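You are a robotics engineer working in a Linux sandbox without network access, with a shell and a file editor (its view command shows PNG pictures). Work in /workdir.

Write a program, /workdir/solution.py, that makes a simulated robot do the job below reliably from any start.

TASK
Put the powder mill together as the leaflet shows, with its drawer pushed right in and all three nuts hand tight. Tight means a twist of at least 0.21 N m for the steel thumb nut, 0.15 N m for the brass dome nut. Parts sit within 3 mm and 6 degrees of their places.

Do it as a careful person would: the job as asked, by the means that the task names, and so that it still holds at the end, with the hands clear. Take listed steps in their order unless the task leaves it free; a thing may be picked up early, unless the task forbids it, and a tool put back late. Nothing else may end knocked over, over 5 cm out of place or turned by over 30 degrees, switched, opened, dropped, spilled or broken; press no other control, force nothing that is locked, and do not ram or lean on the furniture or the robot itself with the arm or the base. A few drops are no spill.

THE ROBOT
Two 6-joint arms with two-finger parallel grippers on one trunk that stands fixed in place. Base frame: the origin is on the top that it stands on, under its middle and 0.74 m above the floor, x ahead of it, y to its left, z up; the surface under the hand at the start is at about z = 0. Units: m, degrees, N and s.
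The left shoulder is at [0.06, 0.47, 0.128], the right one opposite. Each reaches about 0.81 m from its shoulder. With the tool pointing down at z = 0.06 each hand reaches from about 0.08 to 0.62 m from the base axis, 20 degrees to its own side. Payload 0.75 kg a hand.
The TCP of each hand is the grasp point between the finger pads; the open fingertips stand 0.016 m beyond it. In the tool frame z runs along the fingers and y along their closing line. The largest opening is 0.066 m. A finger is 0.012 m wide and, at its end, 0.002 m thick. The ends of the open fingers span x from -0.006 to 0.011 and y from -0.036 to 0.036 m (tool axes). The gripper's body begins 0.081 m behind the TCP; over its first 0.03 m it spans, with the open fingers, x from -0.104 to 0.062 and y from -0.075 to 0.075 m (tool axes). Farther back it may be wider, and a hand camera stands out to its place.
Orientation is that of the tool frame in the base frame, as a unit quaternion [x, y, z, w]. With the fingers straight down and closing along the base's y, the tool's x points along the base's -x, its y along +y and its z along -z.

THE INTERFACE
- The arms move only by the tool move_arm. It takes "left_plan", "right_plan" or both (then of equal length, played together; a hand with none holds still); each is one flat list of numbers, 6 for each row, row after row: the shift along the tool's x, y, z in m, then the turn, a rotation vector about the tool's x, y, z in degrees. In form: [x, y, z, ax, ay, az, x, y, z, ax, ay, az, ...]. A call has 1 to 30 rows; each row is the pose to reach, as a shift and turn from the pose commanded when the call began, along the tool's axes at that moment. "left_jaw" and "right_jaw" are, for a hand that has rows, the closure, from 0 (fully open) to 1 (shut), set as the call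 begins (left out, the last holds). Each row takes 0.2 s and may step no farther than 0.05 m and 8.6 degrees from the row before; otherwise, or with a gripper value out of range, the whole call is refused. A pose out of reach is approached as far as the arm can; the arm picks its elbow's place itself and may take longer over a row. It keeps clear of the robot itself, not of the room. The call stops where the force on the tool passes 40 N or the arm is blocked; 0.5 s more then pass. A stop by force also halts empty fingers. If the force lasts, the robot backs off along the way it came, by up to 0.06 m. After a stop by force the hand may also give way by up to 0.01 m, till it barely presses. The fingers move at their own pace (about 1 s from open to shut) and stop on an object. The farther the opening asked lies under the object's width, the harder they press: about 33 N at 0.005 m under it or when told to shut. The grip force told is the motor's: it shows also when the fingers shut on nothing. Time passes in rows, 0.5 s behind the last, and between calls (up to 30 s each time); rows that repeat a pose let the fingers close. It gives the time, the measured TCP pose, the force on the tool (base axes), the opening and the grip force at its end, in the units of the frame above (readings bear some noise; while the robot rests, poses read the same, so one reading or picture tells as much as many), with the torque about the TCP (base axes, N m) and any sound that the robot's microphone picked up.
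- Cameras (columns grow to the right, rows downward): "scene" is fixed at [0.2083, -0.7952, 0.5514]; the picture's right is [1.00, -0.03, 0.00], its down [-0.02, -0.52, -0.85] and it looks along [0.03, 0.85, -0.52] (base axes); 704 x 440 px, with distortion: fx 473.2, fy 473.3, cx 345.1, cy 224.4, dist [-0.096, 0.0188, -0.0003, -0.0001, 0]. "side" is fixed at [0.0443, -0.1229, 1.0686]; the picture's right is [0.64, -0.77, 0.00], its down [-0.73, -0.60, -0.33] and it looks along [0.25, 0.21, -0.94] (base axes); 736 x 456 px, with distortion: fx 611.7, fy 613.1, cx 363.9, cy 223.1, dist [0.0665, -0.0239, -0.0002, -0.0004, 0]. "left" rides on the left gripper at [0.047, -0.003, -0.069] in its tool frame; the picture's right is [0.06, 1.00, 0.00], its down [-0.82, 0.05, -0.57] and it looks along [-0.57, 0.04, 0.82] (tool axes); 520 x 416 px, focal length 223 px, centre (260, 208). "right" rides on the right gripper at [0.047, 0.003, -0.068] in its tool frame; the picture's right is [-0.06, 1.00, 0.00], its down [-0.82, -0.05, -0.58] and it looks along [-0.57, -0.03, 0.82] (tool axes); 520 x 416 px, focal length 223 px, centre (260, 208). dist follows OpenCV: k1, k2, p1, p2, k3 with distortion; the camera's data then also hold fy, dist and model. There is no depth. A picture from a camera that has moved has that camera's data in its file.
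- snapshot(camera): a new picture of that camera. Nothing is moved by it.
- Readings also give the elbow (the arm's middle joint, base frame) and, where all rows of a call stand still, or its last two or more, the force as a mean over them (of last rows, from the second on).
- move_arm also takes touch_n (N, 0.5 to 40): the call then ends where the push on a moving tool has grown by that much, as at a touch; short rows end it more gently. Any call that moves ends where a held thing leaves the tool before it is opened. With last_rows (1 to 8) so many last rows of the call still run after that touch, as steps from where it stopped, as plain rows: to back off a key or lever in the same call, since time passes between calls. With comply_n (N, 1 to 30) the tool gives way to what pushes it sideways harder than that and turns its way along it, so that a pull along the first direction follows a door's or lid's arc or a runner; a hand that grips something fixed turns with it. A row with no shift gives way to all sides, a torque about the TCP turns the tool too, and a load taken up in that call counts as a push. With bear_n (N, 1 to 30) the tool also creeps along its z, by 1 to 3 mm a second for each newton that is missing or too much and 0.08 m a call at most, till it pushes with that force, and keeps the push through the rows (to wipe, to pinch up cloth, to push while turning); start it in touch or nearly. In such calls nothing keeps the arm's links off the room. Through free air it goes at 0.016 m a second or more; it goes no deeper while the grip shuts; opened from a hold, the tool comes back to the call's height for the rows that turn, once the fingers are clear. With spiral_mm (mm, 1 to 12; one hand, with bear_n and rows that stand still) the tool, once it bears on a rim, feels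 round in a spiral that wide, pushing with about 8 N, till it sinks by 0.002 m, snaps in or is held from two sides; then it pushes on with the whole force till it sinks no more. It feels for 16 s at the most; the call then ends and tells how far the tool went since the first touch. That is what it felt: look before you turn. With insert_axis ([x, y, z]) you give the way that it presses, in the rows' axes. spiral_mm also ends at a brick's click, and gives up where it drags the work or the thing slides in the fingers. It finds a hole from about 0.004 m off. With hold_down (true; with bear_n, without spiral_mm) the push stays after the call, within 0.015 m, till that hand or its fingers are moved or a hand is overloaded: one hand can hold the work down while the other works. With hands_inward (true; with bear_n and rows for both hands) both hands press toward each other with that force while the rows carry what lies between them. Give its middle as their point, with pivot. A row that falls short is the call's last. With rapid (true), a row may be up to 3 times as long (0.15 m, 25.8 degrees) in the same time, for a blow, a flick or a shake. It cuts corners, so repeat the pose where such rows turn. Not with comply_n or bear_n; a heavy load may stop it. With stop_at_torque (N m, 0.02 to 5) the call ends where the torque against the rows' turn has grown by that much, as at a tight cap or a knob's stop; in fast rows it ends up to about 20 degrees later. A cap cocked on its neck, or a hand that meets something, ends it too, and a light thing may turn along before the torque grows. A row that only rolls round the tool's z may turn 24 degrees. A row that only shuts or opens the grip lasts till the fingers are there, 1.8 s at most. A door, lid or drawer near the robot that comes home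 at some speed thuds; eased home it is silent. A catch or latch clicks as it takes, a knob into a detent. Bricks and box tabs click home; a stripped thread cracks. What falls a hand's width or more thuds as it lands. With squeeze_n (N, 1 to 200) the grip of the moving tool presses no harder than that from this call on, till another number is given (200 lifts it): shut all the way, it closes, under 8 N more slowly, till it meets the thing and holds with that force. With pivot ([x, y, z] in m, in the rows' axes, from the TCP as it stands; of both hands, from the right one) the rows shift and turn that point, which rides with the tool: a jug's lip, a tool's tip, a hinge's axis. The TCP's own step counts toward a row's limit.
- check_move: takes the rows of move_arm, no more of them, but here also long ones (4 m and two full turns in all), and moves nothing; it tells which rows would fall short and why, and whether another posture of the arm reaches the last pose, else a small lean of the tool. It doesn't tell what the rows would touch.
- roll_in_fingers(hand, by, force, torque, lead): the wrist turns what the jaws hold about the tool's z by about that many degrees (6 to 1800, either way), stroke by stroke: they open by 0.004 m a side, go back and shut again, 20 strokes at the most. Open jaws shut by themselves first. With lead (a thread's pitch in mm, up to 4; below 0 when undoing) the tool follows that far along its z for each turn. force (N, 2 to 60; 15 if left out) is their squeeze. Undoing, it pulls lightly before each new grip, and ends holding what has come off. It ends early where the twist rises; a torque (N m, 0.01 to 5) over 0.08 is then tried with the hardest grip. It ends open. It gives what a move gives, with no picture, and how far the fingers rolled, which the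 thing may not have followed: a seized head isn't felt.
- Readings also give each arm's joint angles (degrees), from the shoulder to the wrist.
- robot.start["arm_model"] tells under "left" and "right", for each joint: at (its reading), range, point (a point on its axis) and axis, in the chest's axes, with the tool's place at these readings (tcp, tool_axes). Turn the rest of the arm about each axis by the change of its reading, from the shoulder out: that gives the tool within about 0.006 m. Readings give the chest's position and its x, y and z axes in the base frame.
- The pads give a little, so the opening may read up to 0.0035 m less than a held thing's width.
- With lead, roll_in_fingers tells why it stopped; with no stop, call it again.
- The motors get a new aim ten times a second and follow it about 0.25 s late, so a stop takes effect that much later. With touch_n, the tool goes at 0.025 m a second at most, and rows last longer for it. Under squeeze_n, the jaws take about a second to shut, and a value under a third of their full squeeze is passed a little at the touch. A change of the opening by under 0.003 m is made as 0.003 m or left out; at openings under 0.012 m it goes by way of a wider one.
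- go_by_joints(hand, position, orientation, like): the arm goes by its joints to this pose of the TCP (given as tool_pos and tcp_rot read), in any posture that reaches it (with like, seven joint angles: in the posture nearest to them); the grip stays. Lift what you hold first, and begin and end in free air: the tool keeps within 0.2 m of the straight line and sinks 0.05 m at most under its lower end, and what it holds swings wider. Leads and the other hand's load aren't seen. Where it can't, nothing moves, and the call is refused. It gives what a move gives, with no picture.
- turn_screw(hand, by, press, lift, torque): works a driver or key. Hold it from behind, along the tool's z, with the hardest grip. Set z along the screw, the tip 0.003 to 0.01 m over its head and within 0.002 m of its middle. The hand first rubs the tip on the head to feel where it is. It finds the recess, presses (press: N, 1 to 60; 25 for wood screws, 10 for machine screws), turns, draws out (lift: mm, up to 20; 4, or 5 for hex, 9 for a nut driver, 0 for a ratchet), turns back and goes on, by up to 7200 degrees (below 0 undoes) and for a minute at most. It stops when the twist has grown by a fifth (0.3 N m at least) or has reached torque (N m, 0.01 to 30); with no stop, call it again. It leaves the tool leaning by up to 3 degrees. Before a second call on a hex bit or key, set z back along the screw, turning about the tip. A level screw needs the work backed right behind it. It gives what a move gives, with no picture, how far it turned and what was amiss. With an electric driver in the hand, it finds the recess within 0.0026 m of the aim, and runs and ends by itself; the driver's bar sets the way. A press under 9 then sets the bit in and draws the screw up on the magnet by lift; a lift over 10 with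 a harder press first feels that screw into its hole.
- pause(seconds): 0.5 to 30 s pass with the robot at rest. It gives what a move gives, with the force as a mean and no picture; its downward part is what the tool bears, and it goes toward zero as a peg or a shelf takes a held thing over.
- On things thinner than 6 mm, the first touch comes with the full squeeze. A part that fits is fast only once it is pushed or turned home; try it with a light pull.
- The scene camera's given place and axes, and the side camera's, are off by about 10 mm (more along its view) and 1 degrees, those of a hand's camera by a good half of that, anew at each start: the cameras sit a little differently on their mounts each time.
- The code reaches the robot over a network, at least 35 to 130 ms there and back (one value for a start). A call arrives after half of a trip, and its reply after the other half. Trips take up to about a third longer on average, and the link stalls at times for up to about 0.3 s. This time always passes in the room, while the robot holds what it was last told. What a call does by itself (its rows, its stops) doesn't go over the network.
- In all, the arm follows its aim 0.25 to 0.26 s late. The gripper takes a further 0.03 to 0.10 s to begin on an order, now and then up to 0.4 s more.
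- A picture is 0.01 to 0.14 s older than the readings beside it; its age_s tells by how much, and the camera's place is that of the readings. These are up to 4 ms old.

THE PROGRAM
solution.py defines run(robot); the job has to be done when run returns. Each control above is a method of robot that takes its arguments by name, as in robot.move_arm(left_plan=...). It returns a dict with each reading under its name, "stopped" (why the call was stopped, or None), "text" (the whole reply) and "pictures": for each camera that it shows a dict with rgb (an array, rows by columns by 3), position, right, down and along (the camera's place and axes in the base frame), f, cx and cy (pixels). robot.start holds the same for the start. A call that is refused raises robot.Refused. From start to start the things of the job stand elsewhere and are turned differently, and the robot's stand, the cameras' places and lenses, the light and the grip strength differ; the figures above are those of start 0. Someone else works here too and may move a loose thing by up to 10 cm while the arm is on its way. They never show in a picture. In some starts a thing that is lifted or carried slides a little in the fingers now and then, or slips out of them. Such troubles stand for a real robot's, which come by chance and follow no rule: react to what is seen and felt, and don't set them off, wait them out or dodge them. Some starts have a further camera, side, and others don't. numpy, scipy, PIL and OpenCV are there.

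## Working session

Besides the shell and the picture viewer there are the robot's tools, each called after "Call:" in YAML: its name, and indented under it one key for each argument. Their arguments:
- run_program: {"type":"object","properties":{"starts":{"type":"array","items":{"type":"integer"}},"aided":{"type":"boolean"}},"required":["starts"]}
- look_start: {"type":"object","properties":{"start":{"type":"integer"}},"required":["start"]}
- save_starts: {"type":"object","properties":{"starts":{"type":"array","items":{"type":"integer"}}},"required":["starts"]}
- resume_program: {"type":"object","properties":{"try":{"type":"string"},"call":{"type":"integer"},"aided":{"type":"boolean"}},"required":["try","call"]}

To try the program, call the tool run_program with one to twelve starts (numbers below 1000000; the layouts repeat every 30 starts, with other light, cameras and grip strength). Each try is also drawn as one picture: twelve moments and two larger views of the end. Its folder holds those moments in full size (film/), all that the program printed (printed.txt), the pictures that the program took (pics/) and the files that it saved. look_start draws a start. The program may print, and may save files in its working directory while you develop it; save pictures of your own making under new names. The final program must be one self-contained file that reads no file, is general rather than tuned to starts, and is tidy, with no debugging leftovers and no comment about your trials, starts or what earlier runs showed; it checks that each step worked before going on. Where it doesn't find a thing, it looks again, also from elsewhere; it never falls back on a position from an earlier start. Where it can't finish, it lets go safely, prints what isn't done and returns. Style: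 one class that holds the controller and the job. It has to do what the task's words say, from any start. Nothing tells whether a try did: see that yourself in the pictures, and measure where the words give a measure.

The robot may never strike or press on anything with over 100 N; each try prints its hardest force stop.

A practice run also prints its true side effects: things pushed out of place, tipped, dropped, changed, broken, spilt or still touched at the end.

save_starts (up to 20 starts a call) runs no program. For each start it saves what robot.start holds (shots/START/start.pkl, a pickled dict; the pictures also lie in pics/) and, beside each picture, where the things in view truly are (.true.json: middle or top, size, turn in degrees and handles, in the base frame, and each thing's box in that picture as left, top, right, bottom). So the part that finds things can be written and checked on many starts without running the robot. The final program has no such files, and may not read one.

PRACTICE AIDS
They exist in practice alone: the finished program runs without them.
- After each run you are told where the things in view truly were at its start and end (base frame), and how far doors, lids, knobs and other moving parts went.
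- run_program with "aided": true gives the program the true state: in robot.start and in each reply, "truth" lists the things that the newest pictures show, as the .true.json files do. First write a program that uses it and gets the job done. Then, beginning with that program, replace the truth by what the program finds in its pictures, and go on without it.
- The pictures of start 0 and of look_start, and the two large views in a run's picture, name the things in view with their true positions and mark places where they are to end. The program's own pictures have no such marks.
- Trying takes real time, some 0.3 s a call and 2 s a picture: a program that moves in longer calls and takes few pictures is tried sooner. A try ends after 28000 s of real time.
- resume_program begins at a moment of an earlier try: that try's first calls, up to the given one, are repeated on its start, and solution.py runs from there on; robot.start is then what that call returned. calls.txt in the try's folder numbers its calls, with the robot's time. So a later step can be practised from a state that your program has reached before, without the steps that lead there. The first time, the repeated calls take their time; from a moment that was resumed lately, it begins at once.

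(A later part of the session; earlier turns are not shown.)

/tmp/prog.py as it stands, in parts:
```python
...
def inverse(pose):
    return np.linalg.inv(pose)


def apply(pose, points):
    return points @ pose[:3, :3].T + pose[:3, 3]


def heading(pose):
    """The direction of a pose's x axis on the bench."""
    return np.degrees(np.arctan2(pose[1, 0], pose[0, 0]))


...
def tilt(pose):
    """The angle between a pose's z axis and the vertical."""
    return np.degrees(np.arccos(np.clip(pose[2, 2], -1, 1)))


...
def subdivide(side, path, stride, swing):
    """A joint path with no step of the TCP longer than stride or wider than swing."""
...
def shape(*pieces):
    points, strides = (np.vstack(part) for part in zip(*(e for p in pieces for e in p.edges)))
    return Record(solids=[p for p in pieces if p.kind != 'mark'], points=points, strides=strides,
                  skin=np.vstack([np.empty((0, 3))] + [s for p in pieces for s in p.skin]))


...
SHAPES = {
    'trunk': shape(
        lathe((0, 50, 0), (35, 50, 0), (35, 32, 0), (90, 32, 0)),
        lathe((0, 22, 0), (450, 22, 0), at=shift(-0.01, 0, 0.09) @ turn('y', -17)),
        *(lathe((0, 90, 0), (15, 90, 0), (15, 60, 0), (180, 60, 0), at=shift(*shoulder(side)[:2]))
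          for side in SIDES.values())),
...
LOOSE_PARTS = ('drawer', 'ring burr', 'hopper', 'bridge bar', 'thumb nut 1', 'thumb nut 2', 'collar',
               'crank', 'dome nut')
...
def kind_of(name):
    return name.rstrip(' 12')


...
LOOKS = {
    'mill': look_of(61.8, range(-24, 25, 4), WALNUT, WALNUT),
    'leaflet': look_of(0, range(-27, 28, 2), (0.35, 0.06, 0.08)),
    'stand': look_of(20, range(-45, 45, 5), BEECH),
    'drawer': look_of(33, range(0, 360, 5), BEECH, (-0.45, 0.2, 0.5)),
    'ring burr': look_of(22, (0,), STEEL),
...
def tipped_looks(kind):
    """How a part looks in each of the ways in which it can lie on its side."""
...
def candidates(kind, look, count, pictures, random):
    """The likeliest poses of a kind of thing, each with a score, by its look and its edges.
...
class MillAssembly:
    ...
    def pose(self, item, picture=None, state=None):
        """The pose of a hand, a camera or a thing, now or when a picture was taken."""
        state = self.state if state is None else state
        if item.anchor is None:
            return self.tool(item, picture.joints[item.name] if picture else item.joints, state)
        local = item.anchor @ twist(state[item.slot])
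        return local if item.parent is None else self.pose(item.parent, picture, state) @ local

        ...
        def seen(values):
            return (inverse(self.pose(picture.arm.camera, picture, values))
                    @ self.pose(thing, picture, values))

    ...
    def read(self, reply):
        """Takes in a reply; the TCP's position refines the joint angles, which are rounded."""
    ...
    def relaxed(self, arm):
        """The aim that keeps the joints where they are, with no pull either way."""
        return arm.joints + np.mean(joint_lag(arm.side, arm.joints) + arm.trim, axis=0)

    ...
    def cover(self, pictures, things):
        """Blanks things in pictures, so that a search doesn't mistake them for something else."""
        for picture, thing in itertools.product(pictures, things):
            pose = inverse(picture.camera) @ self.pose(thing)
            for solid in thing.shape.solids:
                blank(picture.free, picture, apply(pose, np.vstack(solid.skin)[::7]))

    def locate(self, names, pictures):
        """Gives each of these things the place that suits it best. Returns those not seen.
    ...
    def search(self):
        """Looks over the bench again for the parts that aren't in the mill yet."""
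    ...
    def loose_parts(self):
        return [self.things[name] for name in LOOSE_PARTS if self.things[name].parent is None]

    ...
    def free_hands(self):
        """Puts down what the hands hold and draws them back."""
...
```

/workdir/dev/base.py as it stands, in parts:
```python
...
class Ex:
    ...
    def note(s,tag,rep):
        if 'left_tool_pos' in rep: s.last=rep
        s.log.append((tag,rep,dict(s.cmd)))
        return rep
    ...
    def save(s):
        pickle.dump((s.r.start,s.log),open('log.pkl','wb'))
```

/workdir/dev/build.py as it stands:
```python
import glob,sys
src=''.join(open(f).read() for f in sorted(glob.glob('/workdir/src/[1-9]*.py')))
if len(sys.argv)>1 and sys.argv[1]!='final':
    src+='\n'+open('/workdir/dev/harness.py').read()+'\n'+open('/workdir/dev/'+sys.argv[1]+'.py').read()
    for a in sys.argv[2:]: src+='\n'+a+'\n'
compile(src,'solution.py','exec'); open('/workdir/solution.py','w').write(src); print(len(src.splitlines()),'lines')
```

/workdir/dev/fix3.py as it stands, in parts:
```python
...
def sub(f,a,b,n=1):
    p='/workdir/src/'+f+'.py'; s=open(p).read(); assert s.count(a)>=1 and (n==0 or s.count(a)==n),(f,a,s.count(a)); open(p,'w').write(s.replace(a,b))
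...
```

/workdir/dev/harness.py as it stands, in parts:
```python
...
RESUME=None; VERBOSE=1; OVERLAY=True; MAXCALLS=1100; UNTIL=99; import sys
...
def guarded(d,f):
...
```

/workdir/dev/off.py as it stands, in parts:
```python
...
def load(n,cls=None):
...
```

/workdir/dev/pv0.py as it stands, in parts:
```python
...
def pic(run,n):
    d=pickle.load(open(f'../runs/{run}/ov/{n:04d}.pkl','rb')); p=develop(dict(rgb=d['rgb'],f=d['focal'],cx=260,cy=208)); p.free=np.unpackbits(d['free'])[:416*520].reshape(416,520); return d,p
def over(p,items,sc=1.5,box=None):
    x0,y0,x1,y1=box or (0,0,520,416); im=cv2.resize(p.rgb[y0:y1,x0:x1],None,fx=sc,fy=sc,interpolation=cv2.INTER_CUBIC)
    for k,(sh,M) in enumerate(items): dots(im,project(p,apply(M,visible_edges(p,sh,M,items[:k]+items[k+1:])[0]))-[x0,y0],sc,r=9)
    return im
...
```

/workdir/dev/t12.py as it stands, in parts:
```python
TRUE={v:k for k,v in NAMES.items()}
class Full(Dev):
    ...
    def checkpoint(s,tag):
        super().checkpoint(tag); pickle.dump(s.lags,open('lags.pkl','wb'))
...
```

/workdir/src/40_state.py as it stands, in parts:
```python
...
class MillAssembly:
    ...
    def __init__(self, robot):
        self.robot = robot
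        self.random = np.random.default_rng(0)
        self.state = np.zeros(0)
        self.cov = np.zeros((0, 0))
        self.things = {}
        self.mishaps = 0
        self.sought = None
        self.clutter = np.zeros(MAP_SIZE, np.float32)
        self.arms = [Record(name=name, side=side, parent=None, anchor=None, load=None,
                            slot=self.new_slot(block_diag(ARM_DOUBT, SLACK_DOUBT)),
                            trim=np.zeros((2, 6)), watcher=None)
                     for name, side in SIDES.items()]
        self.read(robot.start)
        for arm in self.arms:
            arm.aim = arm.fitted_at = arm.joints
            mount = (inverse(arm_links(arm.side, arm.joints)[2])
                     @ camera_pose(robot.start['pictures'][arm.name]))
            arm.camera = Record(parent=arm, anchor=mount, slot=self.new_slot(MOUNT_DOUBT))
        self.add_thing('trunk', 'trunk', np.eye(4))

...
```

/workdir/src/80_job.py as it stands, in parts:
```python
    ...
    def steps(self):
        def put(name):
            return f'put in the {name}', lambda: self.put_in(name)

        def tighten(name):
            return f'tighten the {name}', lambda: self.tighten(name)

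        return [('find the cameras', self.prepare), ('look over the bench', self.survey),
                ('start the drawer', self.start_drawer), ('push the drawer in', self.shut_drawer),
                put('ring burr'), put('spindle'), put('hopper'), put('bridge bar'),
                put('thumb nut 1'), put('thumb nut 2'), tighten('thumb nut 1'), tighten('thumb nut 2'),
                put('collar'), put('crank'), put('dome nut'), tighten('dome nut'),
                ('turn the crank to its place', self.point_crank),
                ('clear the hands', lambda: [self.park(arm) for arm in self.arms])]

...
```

```bash
cd /workdir/dev; cat pv0.py fix3.py | head -60; ls ../runs/031_start48 ../runs/031_start48/ov | tr '\n' ' ' | tail -c 900; grep -n '!!' ../runs/031_start48/log.txt
```

```text
from off import *
def pic(run,n):
    d=pickle.load(open(f'../runs/{run}/ov/{n:04d}.pkl','rb')); p=develop(dict(rgb=d['rgb'],f=d['focal'],cx=260,cy=208)); p.free=np.unpackbits(d['free'])[:416*520].reshape(416,520); return d,p
def over(p,items,sc=1.5,box=None):
    x0,y0,x1,y1=box or (0,0,520,416); im=cv2.resize(p.rgb[y0:y1,x0:x1],None,fx=sc,fy=sc,interpolation=cv2.INTER_CUBIC)
    for k,(sh,M) in enumerate(items): dots(im,project(p,apply(M,visible_edges(p,sh,M,items[:k]+items[k+1:])[0]))-[x0,y0],sc,r=9)
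    return im
if __name__=='__main__':
    d,p=pic('031_start43',95); M=d['poses']['mill'][1]; M0=M@inverse(twist(np.array([-4.7,-2.1,-4.8,-.1,.5,-.1])/U))
    b=(90,100,390,400); tile([over(p,[(SHAPES['mill'],m),(SHAPES['drawer'],m@shift(-.066,0,.0077))],2.6,b) for m in (M0,M)],2,'../tmp/a.png')
import re
def sub(f,a,b,n=1):
    p='/workdir/src/'+f+'.py'; s=open(p).read(); assert s.count(a)>=1 and (n==0 or s.count(a)==n),(f,a,s.count(a)); open(p,'w').write(s.replace(a,b))
if __name__=='__main__':
  sub('10_head','JOINT_PLAY = np.array([0.17, 0.8, 0.48, 0.22, 0.22, 0.2])\n','''JOINT_LAG = np.array([[-0.2, -1.95, -0.7, -0.22, -0.27, -0.2], [0.2, -0.2, 0.05, 0.22, 0.12, 0.2]])
LAG_CHANGE = np.array([[0.2, 0.9, 0.4, 0.25, 0.3, 0.2], [0.2, 0.35, 0.35, 0.25, 0.3, 0.2]])
''')
  sub('10_head','PAD = shift(x=3 * MM, z=9 * MM)\n','PAD = shift(x=3 * MM, z=9 * MM)\nPALM = np.array([-0.009, 0, -0.079])\n')
  sub('10_head','''def in_range(joints):
    return bool(np.all((joints > JOINT_RANGE[:, 0]) & (joints < JOINT_RANGE[:, 1])))
''','''def reachable(side, joints):
    """Whether the joints are in their ranges and keep the palm off the trunk and the arm's foot."""
    if np.any((joints < JOINT_RANGE[:, 0]) | (joints > JOINT_RANGE[:, 1])):
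        return False
    body = np.array([[0, 0, 0.098], [*shoulder(side)[:2], 0.036]])
    return all(np.linalg.norm(apply(arm_links(side, joints)[2], PALM) - body, axis=1) > [0.125, 0.205])


def joints_toward(place_of, joints, goal, shares, slack):
    """Joint angles that take place_of(joints) close to a goal nearby, each turning by its share."""
    here = place_of(joints)
    slopes = np.transpose([place_of(joints + step) - here for step in np.diag(shares)])
    return joints + shares * (slopes.T @ inverse(slopes @ slopes.T + np.eye(3) * slack ** 2) @ (goal - here))
''')
  sub('40_state',"sag=np.zeros(6), play=JOINT_PLAY)","lag=JOINT_LAG, watcher=None)")
  sub('40_state','''        picture.free = cv2.erode(picture.free''','''        other = self.other(picture.arm)
        to_camera = inverse(self.pose(camera, picture)) @ self.pose(other, picture)
        for hull in [*(finger_hull(other.width, side, (0, 95)) for side in (1, -1)), GRIPPER_BODY]:
            blank(picture.free, picture, apply(to_camera, hull))
        picture.free = cv2.erode(picture.free''')
  sub('40_state','def mask_fingers(self, picture):\n','def mask_hands(self, picture):\n        """Blanks in a picture the fingers beside its camera, and the other hand."""\n')
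  sub('40_state','self.mask_fingers(','self.mask_hands(')
  sub('20_shapes',"DOORWAY = ","GRIPPER_BODY = np.array(list(itertools.product((-104, 62), (-75, 75), (-135, -76)))) * MM\nDOORWAY = ")
  sub('50_motion','''        for arm in self.arms:
            tool = shift(*reply[arm.name + '_tool_pos'])
            tool[:3, :3] = Rotation.from_quat(reply[arm.name + '_tcp_rot']).as_matrix()
            arm.joints = arm_joints(arm.side, tool)
''','''        """Takes in a reply; the TCP's position refines the joint angles, which are rounded."""
        for arm in self.arms:
            arm.joints = joints_toward(
                lambda joints: arm_links(arm.side, joints)[2][:3, 3], np.delete(reply[arm.name + '_joint angles'], 2),
                reply[arm.name + '_tool_pos'], np.full(6, 0.03), 0.12 * MM)
''')
  sub('50_motion',"arm.sag + way * arm.play, lag)","np.where(way < 0, *arm.lag), lag)")
  sub('50_motion','''            short = (last - arm.joints) * (way != 0)
            arm.sag = arm.sag + 0.35 * short
            arm.play = np.clip(arm.play + 0.25 * short * way * (np.abs(last - start) > 0.7), 0.05, 2.5)
''','''            short = (last - arm.joints) * [way < 0, way > 0]
            arm.lag = np.clip(arm.lag + 0.45 * short, JOINT_LAG - LAG_CHANGE, JOINT_LAG + LAG_CHANGE)
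''')
0456.pkl 0458.pkl 0460.pkl 0462.pkl 0464.pkl 0466.pkl 0468.pkl 0470.pkl 0472.pkl 0474.pkl 0476.pkl 0480.pkl 0493.pkl 0503.pkl 0506.pkl 0513.pkl 0522.pkl 0528.pkl 0534.pkl 0540.pkl 0545.pkl 0556.pkl 0566.pkl 0576.pkl 0579.pkl 0581.pkl 0585.pkl 0587.pkl 0591.pkl 0593.pkl 0606.pkl 0609.pkl 0612.pkl 0618.pkl 0624.pkl 0631.pkl 0633.pkl 0635.pkl 0637.pkl 0639.pkl 0641.pkl 0643.pkl 0645.pkl 0647.pkl 0649.pkl 0651.pkl 0653.pkl 0656.pkl 0662.pkl 0664.pkl 0666.pkl 0668.pkl 0670.pkl 0672.pkl 0674.pkl 0676.pkl 0678.pkl 0680.pkl 0682.pkl 0684.pkl 0688.pkl 0694.pkl 0696.pkl 0698.pkl 0700.pkl 0702.pkl 0704.pkl 0706.pkl 0708.pkl 0710.pkl 0712.pkl 0714.pkl 0716.pkl 0720.pkl 0726.pkl 0728.pkl 0730.pkl 0732.pkl 0734.pkl 0736.pkl 0738.pkl 0740.pkl 0742.pkl 0744.pkl 0746.pkl 0748.pkl 0751.pkl 0758.pkl 0760.pkl 0762.pkl 0764.pkl 0766.pkl 0768.pkl 0770.pkl 0772.pkl 0774.pkl 0776.pkl 0778.pkl 0780.pkl 0783.pkl 294:!! #448 tighten the thumb nut 1: the fingers catch beside the thumb nut 1
397:!! #625 put in the crank: the crank slipped out of the fingers
404:!! #656 put in the crank: the crank is not where it was
412:!! #688 put in the crank: the crank is not where it was
419:!! #720 put in the crank: the crank is not where it was
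431:!! #751 put in the crank: the crank is not where it was
437:!! #783 put in the crank: the crank is not where it was
441:!! calls 787 steps 13 wall 1587 cpu 135 {'go_by_joints': (22, 22), 'snapshot': (207, 118), 'move_arm': (558, 1167)}
```

```bash
cd /workdir/dev; python - <<'EOF'
from fix3 import sub
sub('65_survey','if score > 0.28:','if score > 0.22:')
EOF
cat > tp0.py <<'EOF'
from pv0 import *
import __main__
class Rec(MillAssembly):
    def __init__(s,ck):
        d=pickle.load(open(ck,'rb')); d.pop('n'); s.__dict__.update(d)
        for t in s.things.values():
            if t.kind in SHAPES: t.shape=SHAPES[t.kind]
if __name__=='__main__':
  run='031_start48'
  for first in (631,662,694):
    s=Rec(f'../runs/{run}/ck_13.pkl'); s.sought='crank'
    P=[]
    for n in range(first,first+24,2):
        d,p=pic(run,n); p.camera=d['cam']; P.append(p)
    names=[p.name for p in s.loose_parts()]
    s.cover(P,[t for n,t in s.things.items() if n not in names])
    t0=time.time()
    for look in [LOOKS['crank'],*tipped_looks('crank')]:
        C=sorted(candidates('crank',look,4,P,s.random),key=lambda c:-c[0])[:3]
        print(' | '.join(f'{c:.2f} {(apply(p,SHAPES["crank"].skin.mean(0))*1000).round()} h{heading(p):.0f}' for c,p in C),round(time.time()-t0))
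    print(names,s.locate(names,P)); T=s.pose(s.things['crank']); print(T[:3,3],heading(T),tilt(T))
    print([t for t in d['truth'] if 'crank' in t['name']])
  d,p=pic(run,720); Image.fromarray(over(p,[(SHAPES['crank'],inverse(d['cam'])@T)],2)).save('../tmp/a.png')
EOF
time python tp0.py
```

```text
0.08 [75. 96. 12.] h109 | 0.04 [83. 91. 12.] h-76 | 0.02 [84. 71. 12.] h-64 6
0.08 [88. 95. 14.] h-68 | 0.07 [ 89. 104.  14.] h111 | 0.05 [90. 80. 14.] h-70 12
0.34 [75. 99. 14.] h113 | 0.07 [82. 92. 14.] h-73 | 0.05 [95. 92. 14.] h-68 19
['crank', 'dome nut'] []
[0.1  0.07 0.01] 113.21972300435864 86.0
[{'name': 'red crank', 'centre': [0.071, 0.088, 0.013], 'size': [0.096, 0.024, 0.044], 'yaw': 113.0, 'tilt': 84, 'foot_top_z': [-0.004, 0.029]}]
0.08 [76. 97. 12.] h111 | 0.06 [82. 91. 12.] h-67 | 0.02 [ 70. 117.  12.] h112 6
0.08 [ 89. 105.  14.] h112 | 0.07 [90. 78. 14.] h-69 | 0.07 [87. 97. 14.] h-76 12
0.34 [75. 98. 14.] h113 | 0.07 [ 74. 119.  14.] h107 | 0.06 [94. 91. 14.] h-71 19
['crank', 'dome nut'] []
[0.1  0.06 0.01] 112.8070570047891 86.0
[{'name': 'red crank', 'centre': [0.071, 0.088, 0.013], 'size': [0.096, 0.024, 0.044], 'yaw': 113.0, 'tilt': 84, 'foot_top_z': [-0.004, 0.029]}]
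0.09 [74. 97. 12.] h110 | 0.06 [83. 89. 12.] h-67 | 0.02 [ 72. 114.  12.] h111 6
0.08 [ 89. 105.  14.] h111 | 0.07 [88. 94. 14.] h-69 | 0.06 [91. 75. 14.] h-68 12
0.35 [75. 98. 14.] h114 | 0.06 [ 73. 116.  14.] h103 | 0.06 [83. 92. 14.] h-70 19
['crank', 'dome nut'] []
[0.1  0.06 0.01] 113.3443754092768 86.0
[{'name': 'red crank', 'centre': [0.071, 0.088, 0.013], 'size': [0.096, 0.024, 0.044], 'yaw': 113.0, 'tilt': 84, 'foot_top_z': [-0.004, 0.029]}]
real	1m54.949s
user	1m55.578s
sys	0m0.663s
```

View /workdir/tmp/a.png

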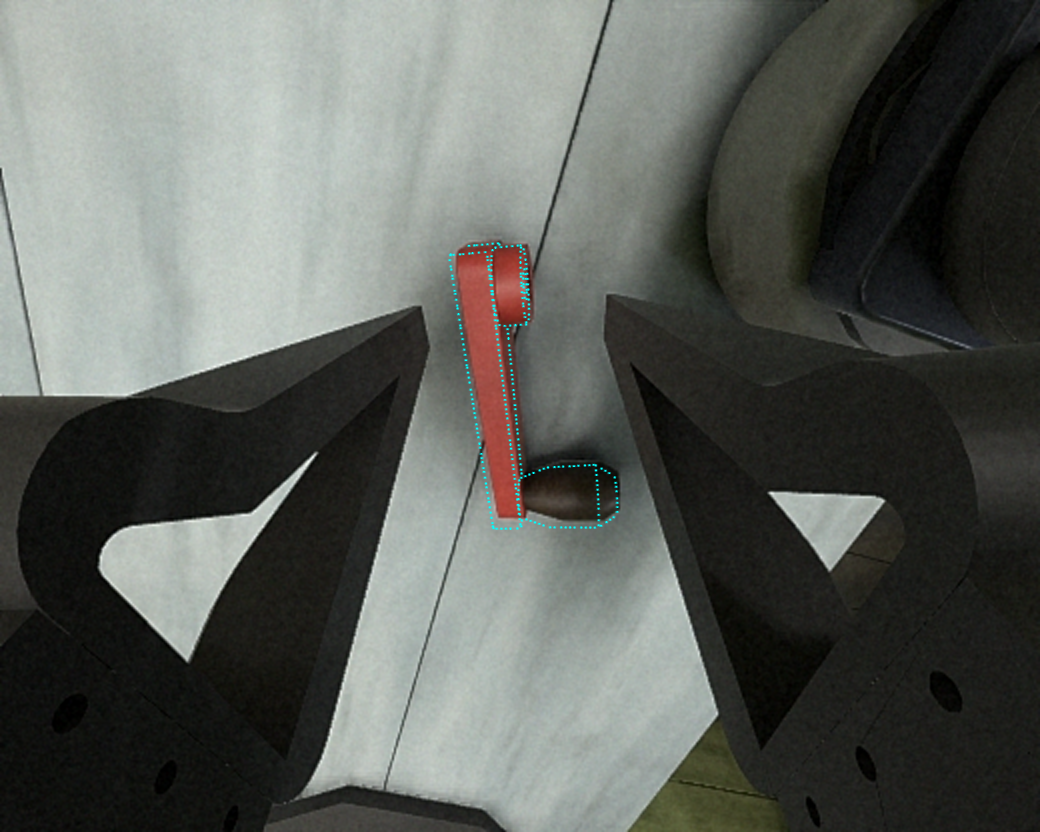

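```bash
cd /workdir/dev; sed -n 385,400p ../runs/031_start48/log.txt | cut -c1-220; (cat t12.py; cat <<'EOF'
def after_slip(s):
    s.read(s.robot.start); s.robot.n=AT
    for a in s.arms: a.aim=s.relaxed(a)
    s.sought=SOUGHT; s.mishaps=1
    s.free_hands(); s.search(); s.checkpoint('found'); s.run()
def run(robot): guarded(Full(robot),after_slip)
EOF
) > t17.py; python build.py t17 "MAXCALLS=900" "UNTIL=14" "AT=625" "SOUGHT='crank'" "RESUME='/workdir/runs/031_start48/ck_13.pkl'"
```

```text
== checkpoint 13 call 609 t=772.2
===== put in the crank # 609
 take crank left pinch [2. 0. 7.] cost 1.5+0.8+2.4
  #612 fit crank True a=[0.71] d=[ 0.2  0.5 -0.   0.   0.   0.2]
    settle 5 err [-0.3  1.  -1.7] rot 1.0 elbow 100
  #618 fit crank True a=[0.67] d=[-0.5 -1.6  0.8 -0.  -0.  -0.1]
    settle 3 err [-0.6  0.6  1.5] rot 1.3 elbow 102
  taken w 0.0234 true [-180.6  222.1    1. ] y119 t0 est [-179.2  222.4    0. ] y119 t0.0
  #624 fit crank True a=[0.77] d=[ 0.4 -0.   1.2  0.5 -0.5  0. ]
     load true [-179.7  219.    31. ] y119 t0 est [-178.5  220.1   31.6] y119 t0.6 w 0.0234
  #625 move_arm {'stopped': 'stopped in row 5 (left hand): the held thing left the tool; the commanded pose is now the measured one'}
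  let go crank w 0.0
!! #625 put in the crank: the crank slipped out of the fingers
put in the crank: the crank slipped out of the fingers
  #639 fit mill True a=[0.87] d=[-2.2  0.  -1.7  0.1  0.2 -0.1]
  #643 fit mill True a=[0.64] d=[-2.   2.  -0.1  0.1  0.1  0.3]
2034 lines
```

Call:
resume_program:
  try: "031_start48"
  call: 625
  aided: true

```text
start 48: the program ran to its end; ended at 886 s after 65 calls; force stops 0; side effects: none; picture: runs/034_start48/film.png
truly, at the start (base frame, m): powder drawer middle [0.237, 0.096, 0.017], turned 93.0 degrees; ring burr middle [0.268, 0.228, 0.011], turned 47.0 degrees; burr spindle middle [0.365, 0.215, 0.078], turned -89.0 degrees; brass hopper middle [0.44, -0.016, 0.027], turned -156.0 degrees; green bridge bar middle [0.071, -0.213, 0.006], turned 161.0 degrees; cream spacer collar middle [0.276, -0.269, 0.009], turned -27.0 degrees; red crank middle [0.16, -0.006, 0.022], turned 59.0 degrees; steel thumb nut middle [0.214, -0.087, 0.007], turned 83.0 degrees; steel thumb nut middle [0.2, -0.196, 0.007], turned 51.0 degrees; brass dome nut middle [0.477, -0.304, 0.011], turned 94.0 degrees; mill leaflet middle [0.616, -0.047, 0.133], turned -88.0 degrees; red spring clip middle [0.251, 0.382, 0.016], turned -82.0 degrees; red spring clip middle [0.346, 0.385, 0.016], turned -94.0 degrees
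truly, at the end (base frame, m): powder drawer middle [0.314, -0.062, 0.025], turned -88.0 degrees; ring burr middle [0.331, -0.061, 0.073], turned 124.0 degrees; burr spindle middle [0.332, -0.061, 0.12], turned 62.0 degrees; brass hopper middle [0.332, -0.062, 0.097], turned 86.0 degrees; green bridge bar middle [0.332, -0.062, 0.136], turned 91.0 degrees; cream spacer collar middle [0.332, -0.061, 0.151], turned -10.0 degrees; red crank middle [0.312, -0.028, 0.182], turned 122.0 degrees; steel thumb nut middle [0.331, -0.009, 0.149], turned -43.0 degrees; steel thumb nut middle [0.333, -0.113, 0.149], turned 38.0 degrees; brass dome nut middle [0.477, -0.304, 0.011], turned 94.0 degrees; mill leaflet middle [0.616, -0.047, 0.133], turned -88.0 degrees; red spring clip middle [0.251, 0.382, 0.016], turned -82.0 degrees; red spring clip middle [0.346, 0.385, 0.016], turned -94.0 degrees
calls 690 steps 14 wall 134 cpu 26 {'go_by_joints': (2, 1), 'move_arm': (43, 97), 'snapshot': (20, 10)}
```

```bash
cd /workdir; cut -c1-200 runs/034_start48/log.txt
```

```text
  #631 fit mill True a=[0.62] d=[ 3.3 -2.   3.3 -0.4 -0.4  0. ]
  #639 fit mill True a=[0.86] d=[-2.6 -0.7 -1.1  0.1  0.1 -0.3]
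  #644 fit mill True a=[0.6] d=[-2.4  2.  -0.1  0.1  0.2  0.4]
  #646 fit mill True a=[0.6] d=[ 2.4 -2.  -1.  -0.2 -0.1 -0.3]
  #648 fit mill True a=[0.66] d=[ 2.3 -0.3  0.   0.  -0.1 -0.3]
 located crank[102.  65.] dome nut[ 477. -298.] missing []
== checkpoint found call 654 t=827.8
===== put in the crank # 654
 take crank left pinch [75.3  0.  31. ] cost 8.0+9.9+11.6
  #656 fit crank True a=[0.72] d=[-0.3  0.7  1.6  2.  -0.7  2.5]
    settle 2 err [-0.2 -0.4  0.2] rot 0.3 elbow 120
  #659 fit mill True a=[0.83] d=[ 2.1  1.3  0.9 -0.  -0.1  0.3]
  #659 fit crank True a=[0.67] d=[-1.   0.2 -1.3  0.1  0.1  0.3]
    settle 5 err [-1.  -0.8  3.9] rot 0.9 elbow 121
  taken w 0.0205 true [-242.   118.9   -3. ] y111 t84 est [-224.2  128.7   14.4] y112 t83.5
  #667 fit crank True a=[0.64 0.64 0.64] d=[-0.5 -0.7 -0.1 -0.4  1.1  0.2]
     load true [-243.   118.9   27. ] y111 t84 est [-224.4  127.9   44.4] y111 t83.9 w 0.0203
  #670 fit crank True a=[0.72] d=[ 0.1 -0.1  0.   0.1 -0.1  0. ]
     load true [  4.7   3.5 194. ] y121 t1 est [  2.6   3.4 193.9] y120 t1.6 w 0.0203
    settle 2 err [ 0.2 -0.   1.4] rot 0.9 elbow 74
  #673 fit crank True a=[0.72] d=[ 0. -0. -0.  0. -0. -0.]
     load true [  1.7   1.5 195. ] y121 t1 est [  0.7  -0.3 197.2] y120 t0.9 w 0.0203
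    settle 5 err [0.8 0.2 0.4] rot 0.4 elbow 76
  #679 fit crank True a=[0.71] d=[0.  0.  0.1 0.2 0.  0. ]
     load true [  2.7   1.5 181. ] y121 t1 est [  1.1   0.3 182.3] y120 t0.5 w 0.0203
  press left 0.9 F [-4.2, 4.2, 5.1] off [-0.8  0.2  0.9 -0.3  0.9 -0.4]
  #687 fit crank True a=[0.7] d=[-0.1 -0.1  0.3  0.4  0.1  0.1]
     load true [  1.1   0.2 159. ] y120 t1 est [  0.5  -0.7 161.2] y120 t1.0 w 0.0203
  let go crank w 0.0203
  #690 fit crank True a=[0.71] d=[-0.7 -0.2  1.7  0.2  1.4  0.2]
  CONFIRM crank true [  1.7   1.5 158. ] y121 t2 est [ -0.   0. 160.] y120 t0.0
== checkpoint 14 call 690 t=885.5
The mill is put together.
!! calls 690 steps 14 wall 134 cpu 26 {'go_by_joints': (2, 1), 'move_arm': (43, 97), 'snapshot': (20, 10)}
```

View /workdir/runs/034_start48/film.png

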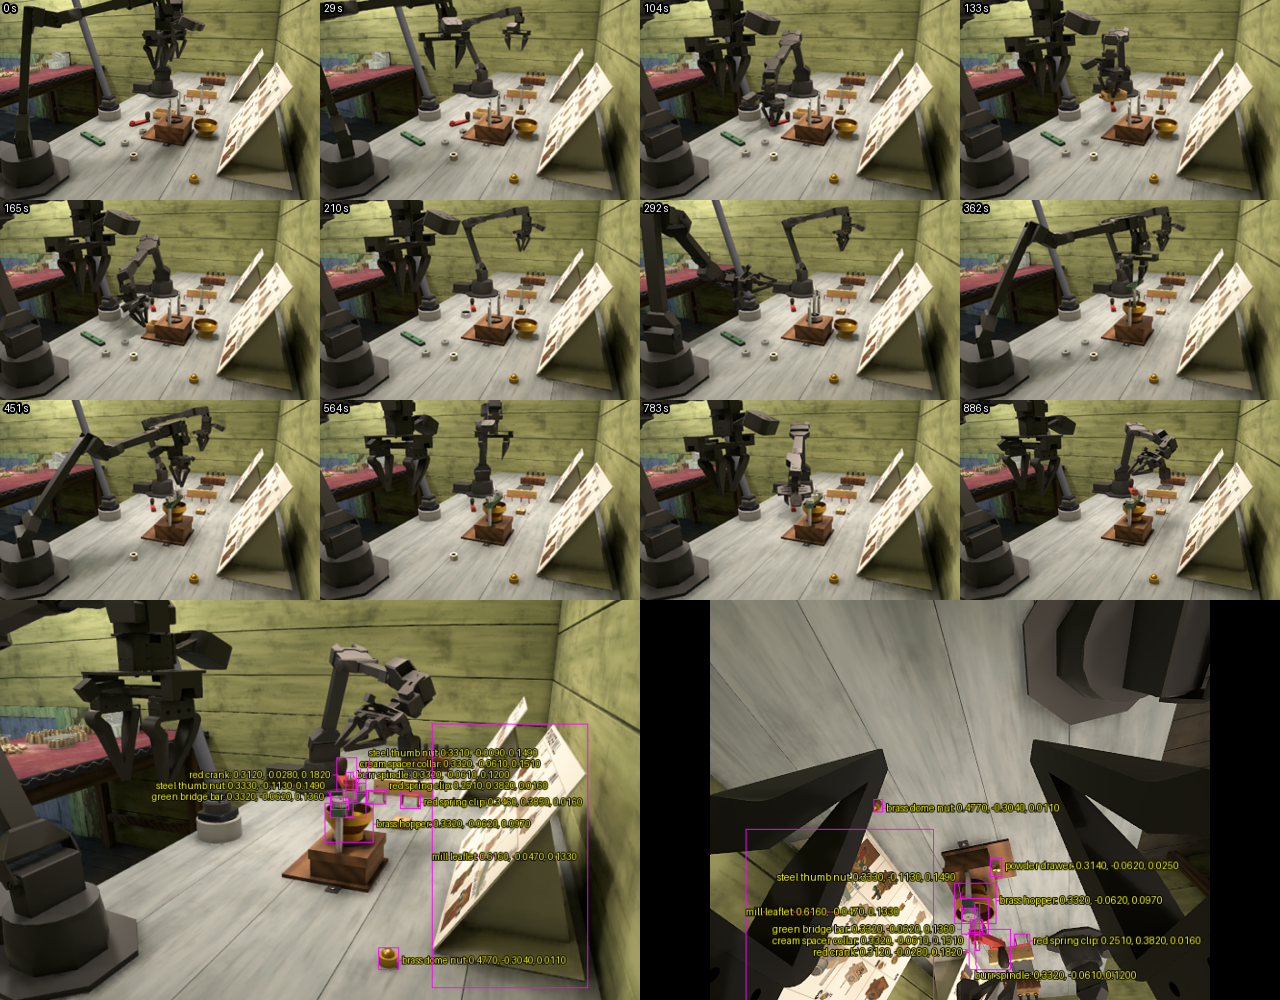

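```bash
cd /workdir/runs; for f in */log.txt; do grep -H -B3 'held thing left' $f | grep -E 'taken w|load true|held thing' | tail -2 | sed -e 's/; the commanded.*//' -e 's/est .*//' -e 's/log.txt//' | cut -c1-130; done; grep -h 'slipped out' */log.txt | grep '!!' | cut -c1-80
```

```text
025_start33/-     load true [-118.6 -233.7   35. ] y47 t1 
025_start33/:  #636 move_arm {'stopped': 'stopped in row 5 (right hand): the held thing left the tool
025_start35/-     load true [  7.8 -12.2  61. ] y-179 t15 
025_start35/:  #290 move_arm {'stopped': 'stopped in row 3 (left hand): the held thing left the tool
028_start30/-  taken w 0.0096 true [ 38.9 274.1   8. ] y-90 t1 
028_start30/:  #131 move_arm {'stopped': 'stopped in row 3 (left hand): the held thing left the tool
028_start37/-     load true [ -2.1 347.2  31. ] y94 t0 
028_start37/:  #147 move_arm {'stopped': 'stopped in row 4 (left hand): the held thing left the tool
028_start40/-  taken w 0.0269 true [ -20.5 -154.8    0. ] y24 t0 
028_start40/:  #354 move_arm {'stopped': 'stopped in row 3 (right hand): the held thing left the tool
031_start43/-     load true [-63.8  -1.7   8. ] y4 t0 
031_start43/:  #174 move_arm {'stopped': 'stopped in row 3 (right hand): the held thing left the tool
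031_start45/-     load true [-81.9 284.7  12. ] y8 t13 
031_start45/:  #241 move_arm {'stopped': 'stopped in row 19 (right hand): the held thing left the tool
031_start48/-     load true [-179.7  219.    31. ] y119 t0 
031_start48/:  #625 move_arm {'stopped': 'stopped in row 5 (left hand): the held thing left the tool
033_start55/-     load true [ -71.1 -119.    29. ] y10 t0 
033_start55/:  #447 move_arm {'stopped': 'stopped in row 20 (right hand): the held thing left the tool
033_start57/-  taken w 0.0097 true [ 39. 275.   8.] y-90 t0 
033_start57/:  #244 move_arm {'stopped': 'stopped in row 1 (left hand): the held thing left the tool
033_start62/-  taken w 0.0216 true [-153.6 -128.5    0. ] y176 t0 
033_start62/:  #331 move_arm {'stopped': 'stopped in row 3 (right hand): the held thing left the tool
!! #636 put in the dome nut: the dome nut slipped out of the fingers
!! #131 put in the spindle: the spindle slipped out of the fingers
!! #147 put in the ring burr: the ring burr slipped out of the fingers
!! #354 put in the thumb nut 1: the thumb nut 1 slipped out of the fingers
!! #144 put in the spindle: the spindle slipped out of the fingers
!! #174 push the drawer in: the drawer slipped out of the fingers
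!! #241 put in the hopper: the hopper slipped out of the fingers
!! #625 put in the crank: the crank slipped out of the fingers
!! #447 put in the thumb nut 2: the thumb nut 2 slipped out of the fingers
!! #244 put in the spindle: the spindle slipped out of the fingers
!! #205 put in the spindle: the spindle slipped out of the fingers
!! #331 put in the bridge bar: the bridge bar slipped out of the fingers
```

```bash
cd /workdir/dev; (cat t12.py; cat <<'EOF'
NDROP=4; SKIP=('tighten','turn the crank'); POOL=['spindle',*LOOSE_PARTS]
class Drop(Full):
    armed=None
    def __init__(s,robot):
        super().__init__(robot)
        if not RESUME:
            r=np.random.default_rng(int(abs(sum(robot.start['left_tool_pos']))*1e4)+int(robot.start['pictures']['left']['rgb'].sum()))
            s.drops={str(n):int(r.integers(3,16)) for n in r.permutation(POOL)[:NDROP]}; print('!! drops',s.drops)
    def steps(s): return [(t,(lambda:None) if t.startswith(SKIP) else f) for t,f in super().steps()]
    def bring(s,arm,*a):
        s.armed=s.drops.pop(arm.load.name,None); return super().bring(arm,*a)
    def send(s,arm,aims,width=None):
        if s.armed and arm.load:
            row,s.armed=s.armed,None; aims=subdivide(arm.side,[arm.aim,*aims],.048,8.3)[1:]
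            super().send(arm,aims[:max(1,min(row,len(aims)-4))]); print('  DROP',arm.load.name,np.round(s.pose(arm.load)[:3,3]*1000))
            load,arm.load=arm.load,None
            super().send(arm,[arm.aim]*2,min(.066,arm.hold.width+.025)); arm.load=load
            super().send(arm,[arm.aim]*2,0); print('!! drop failed')
        return super().send(arm,aims,width)
    def search(s):
        super().search()
        if s.sought: p=s.pose(s.things[s.sought]); print('  FOUND',s.sought,np.round(apply(p,s.things[s.sought].shape.skin.mean(0))*1000),'tilt %.0f'%tilt(p),'TRUE',s.robot.seen.get(TRUE[kind_of(s.sought)]))
        s.checkpoint(f'{s.done:02d}m{s.mishaps}')
    def look(s,arm):
        p=super().look(arm); d={}
        for t in s.robot.truth or []: d.setdefault(t['name'],[]).append((t['centre'],t['yaw'],t['tilt']))
        s.robot.seen.update(d); return p
def run(robot): guarded(Drop(robot),Drop.run)
EOF
) > t18.py; python build.py t18 "MAXCALLS=800"
```

```text
2048 lines
```

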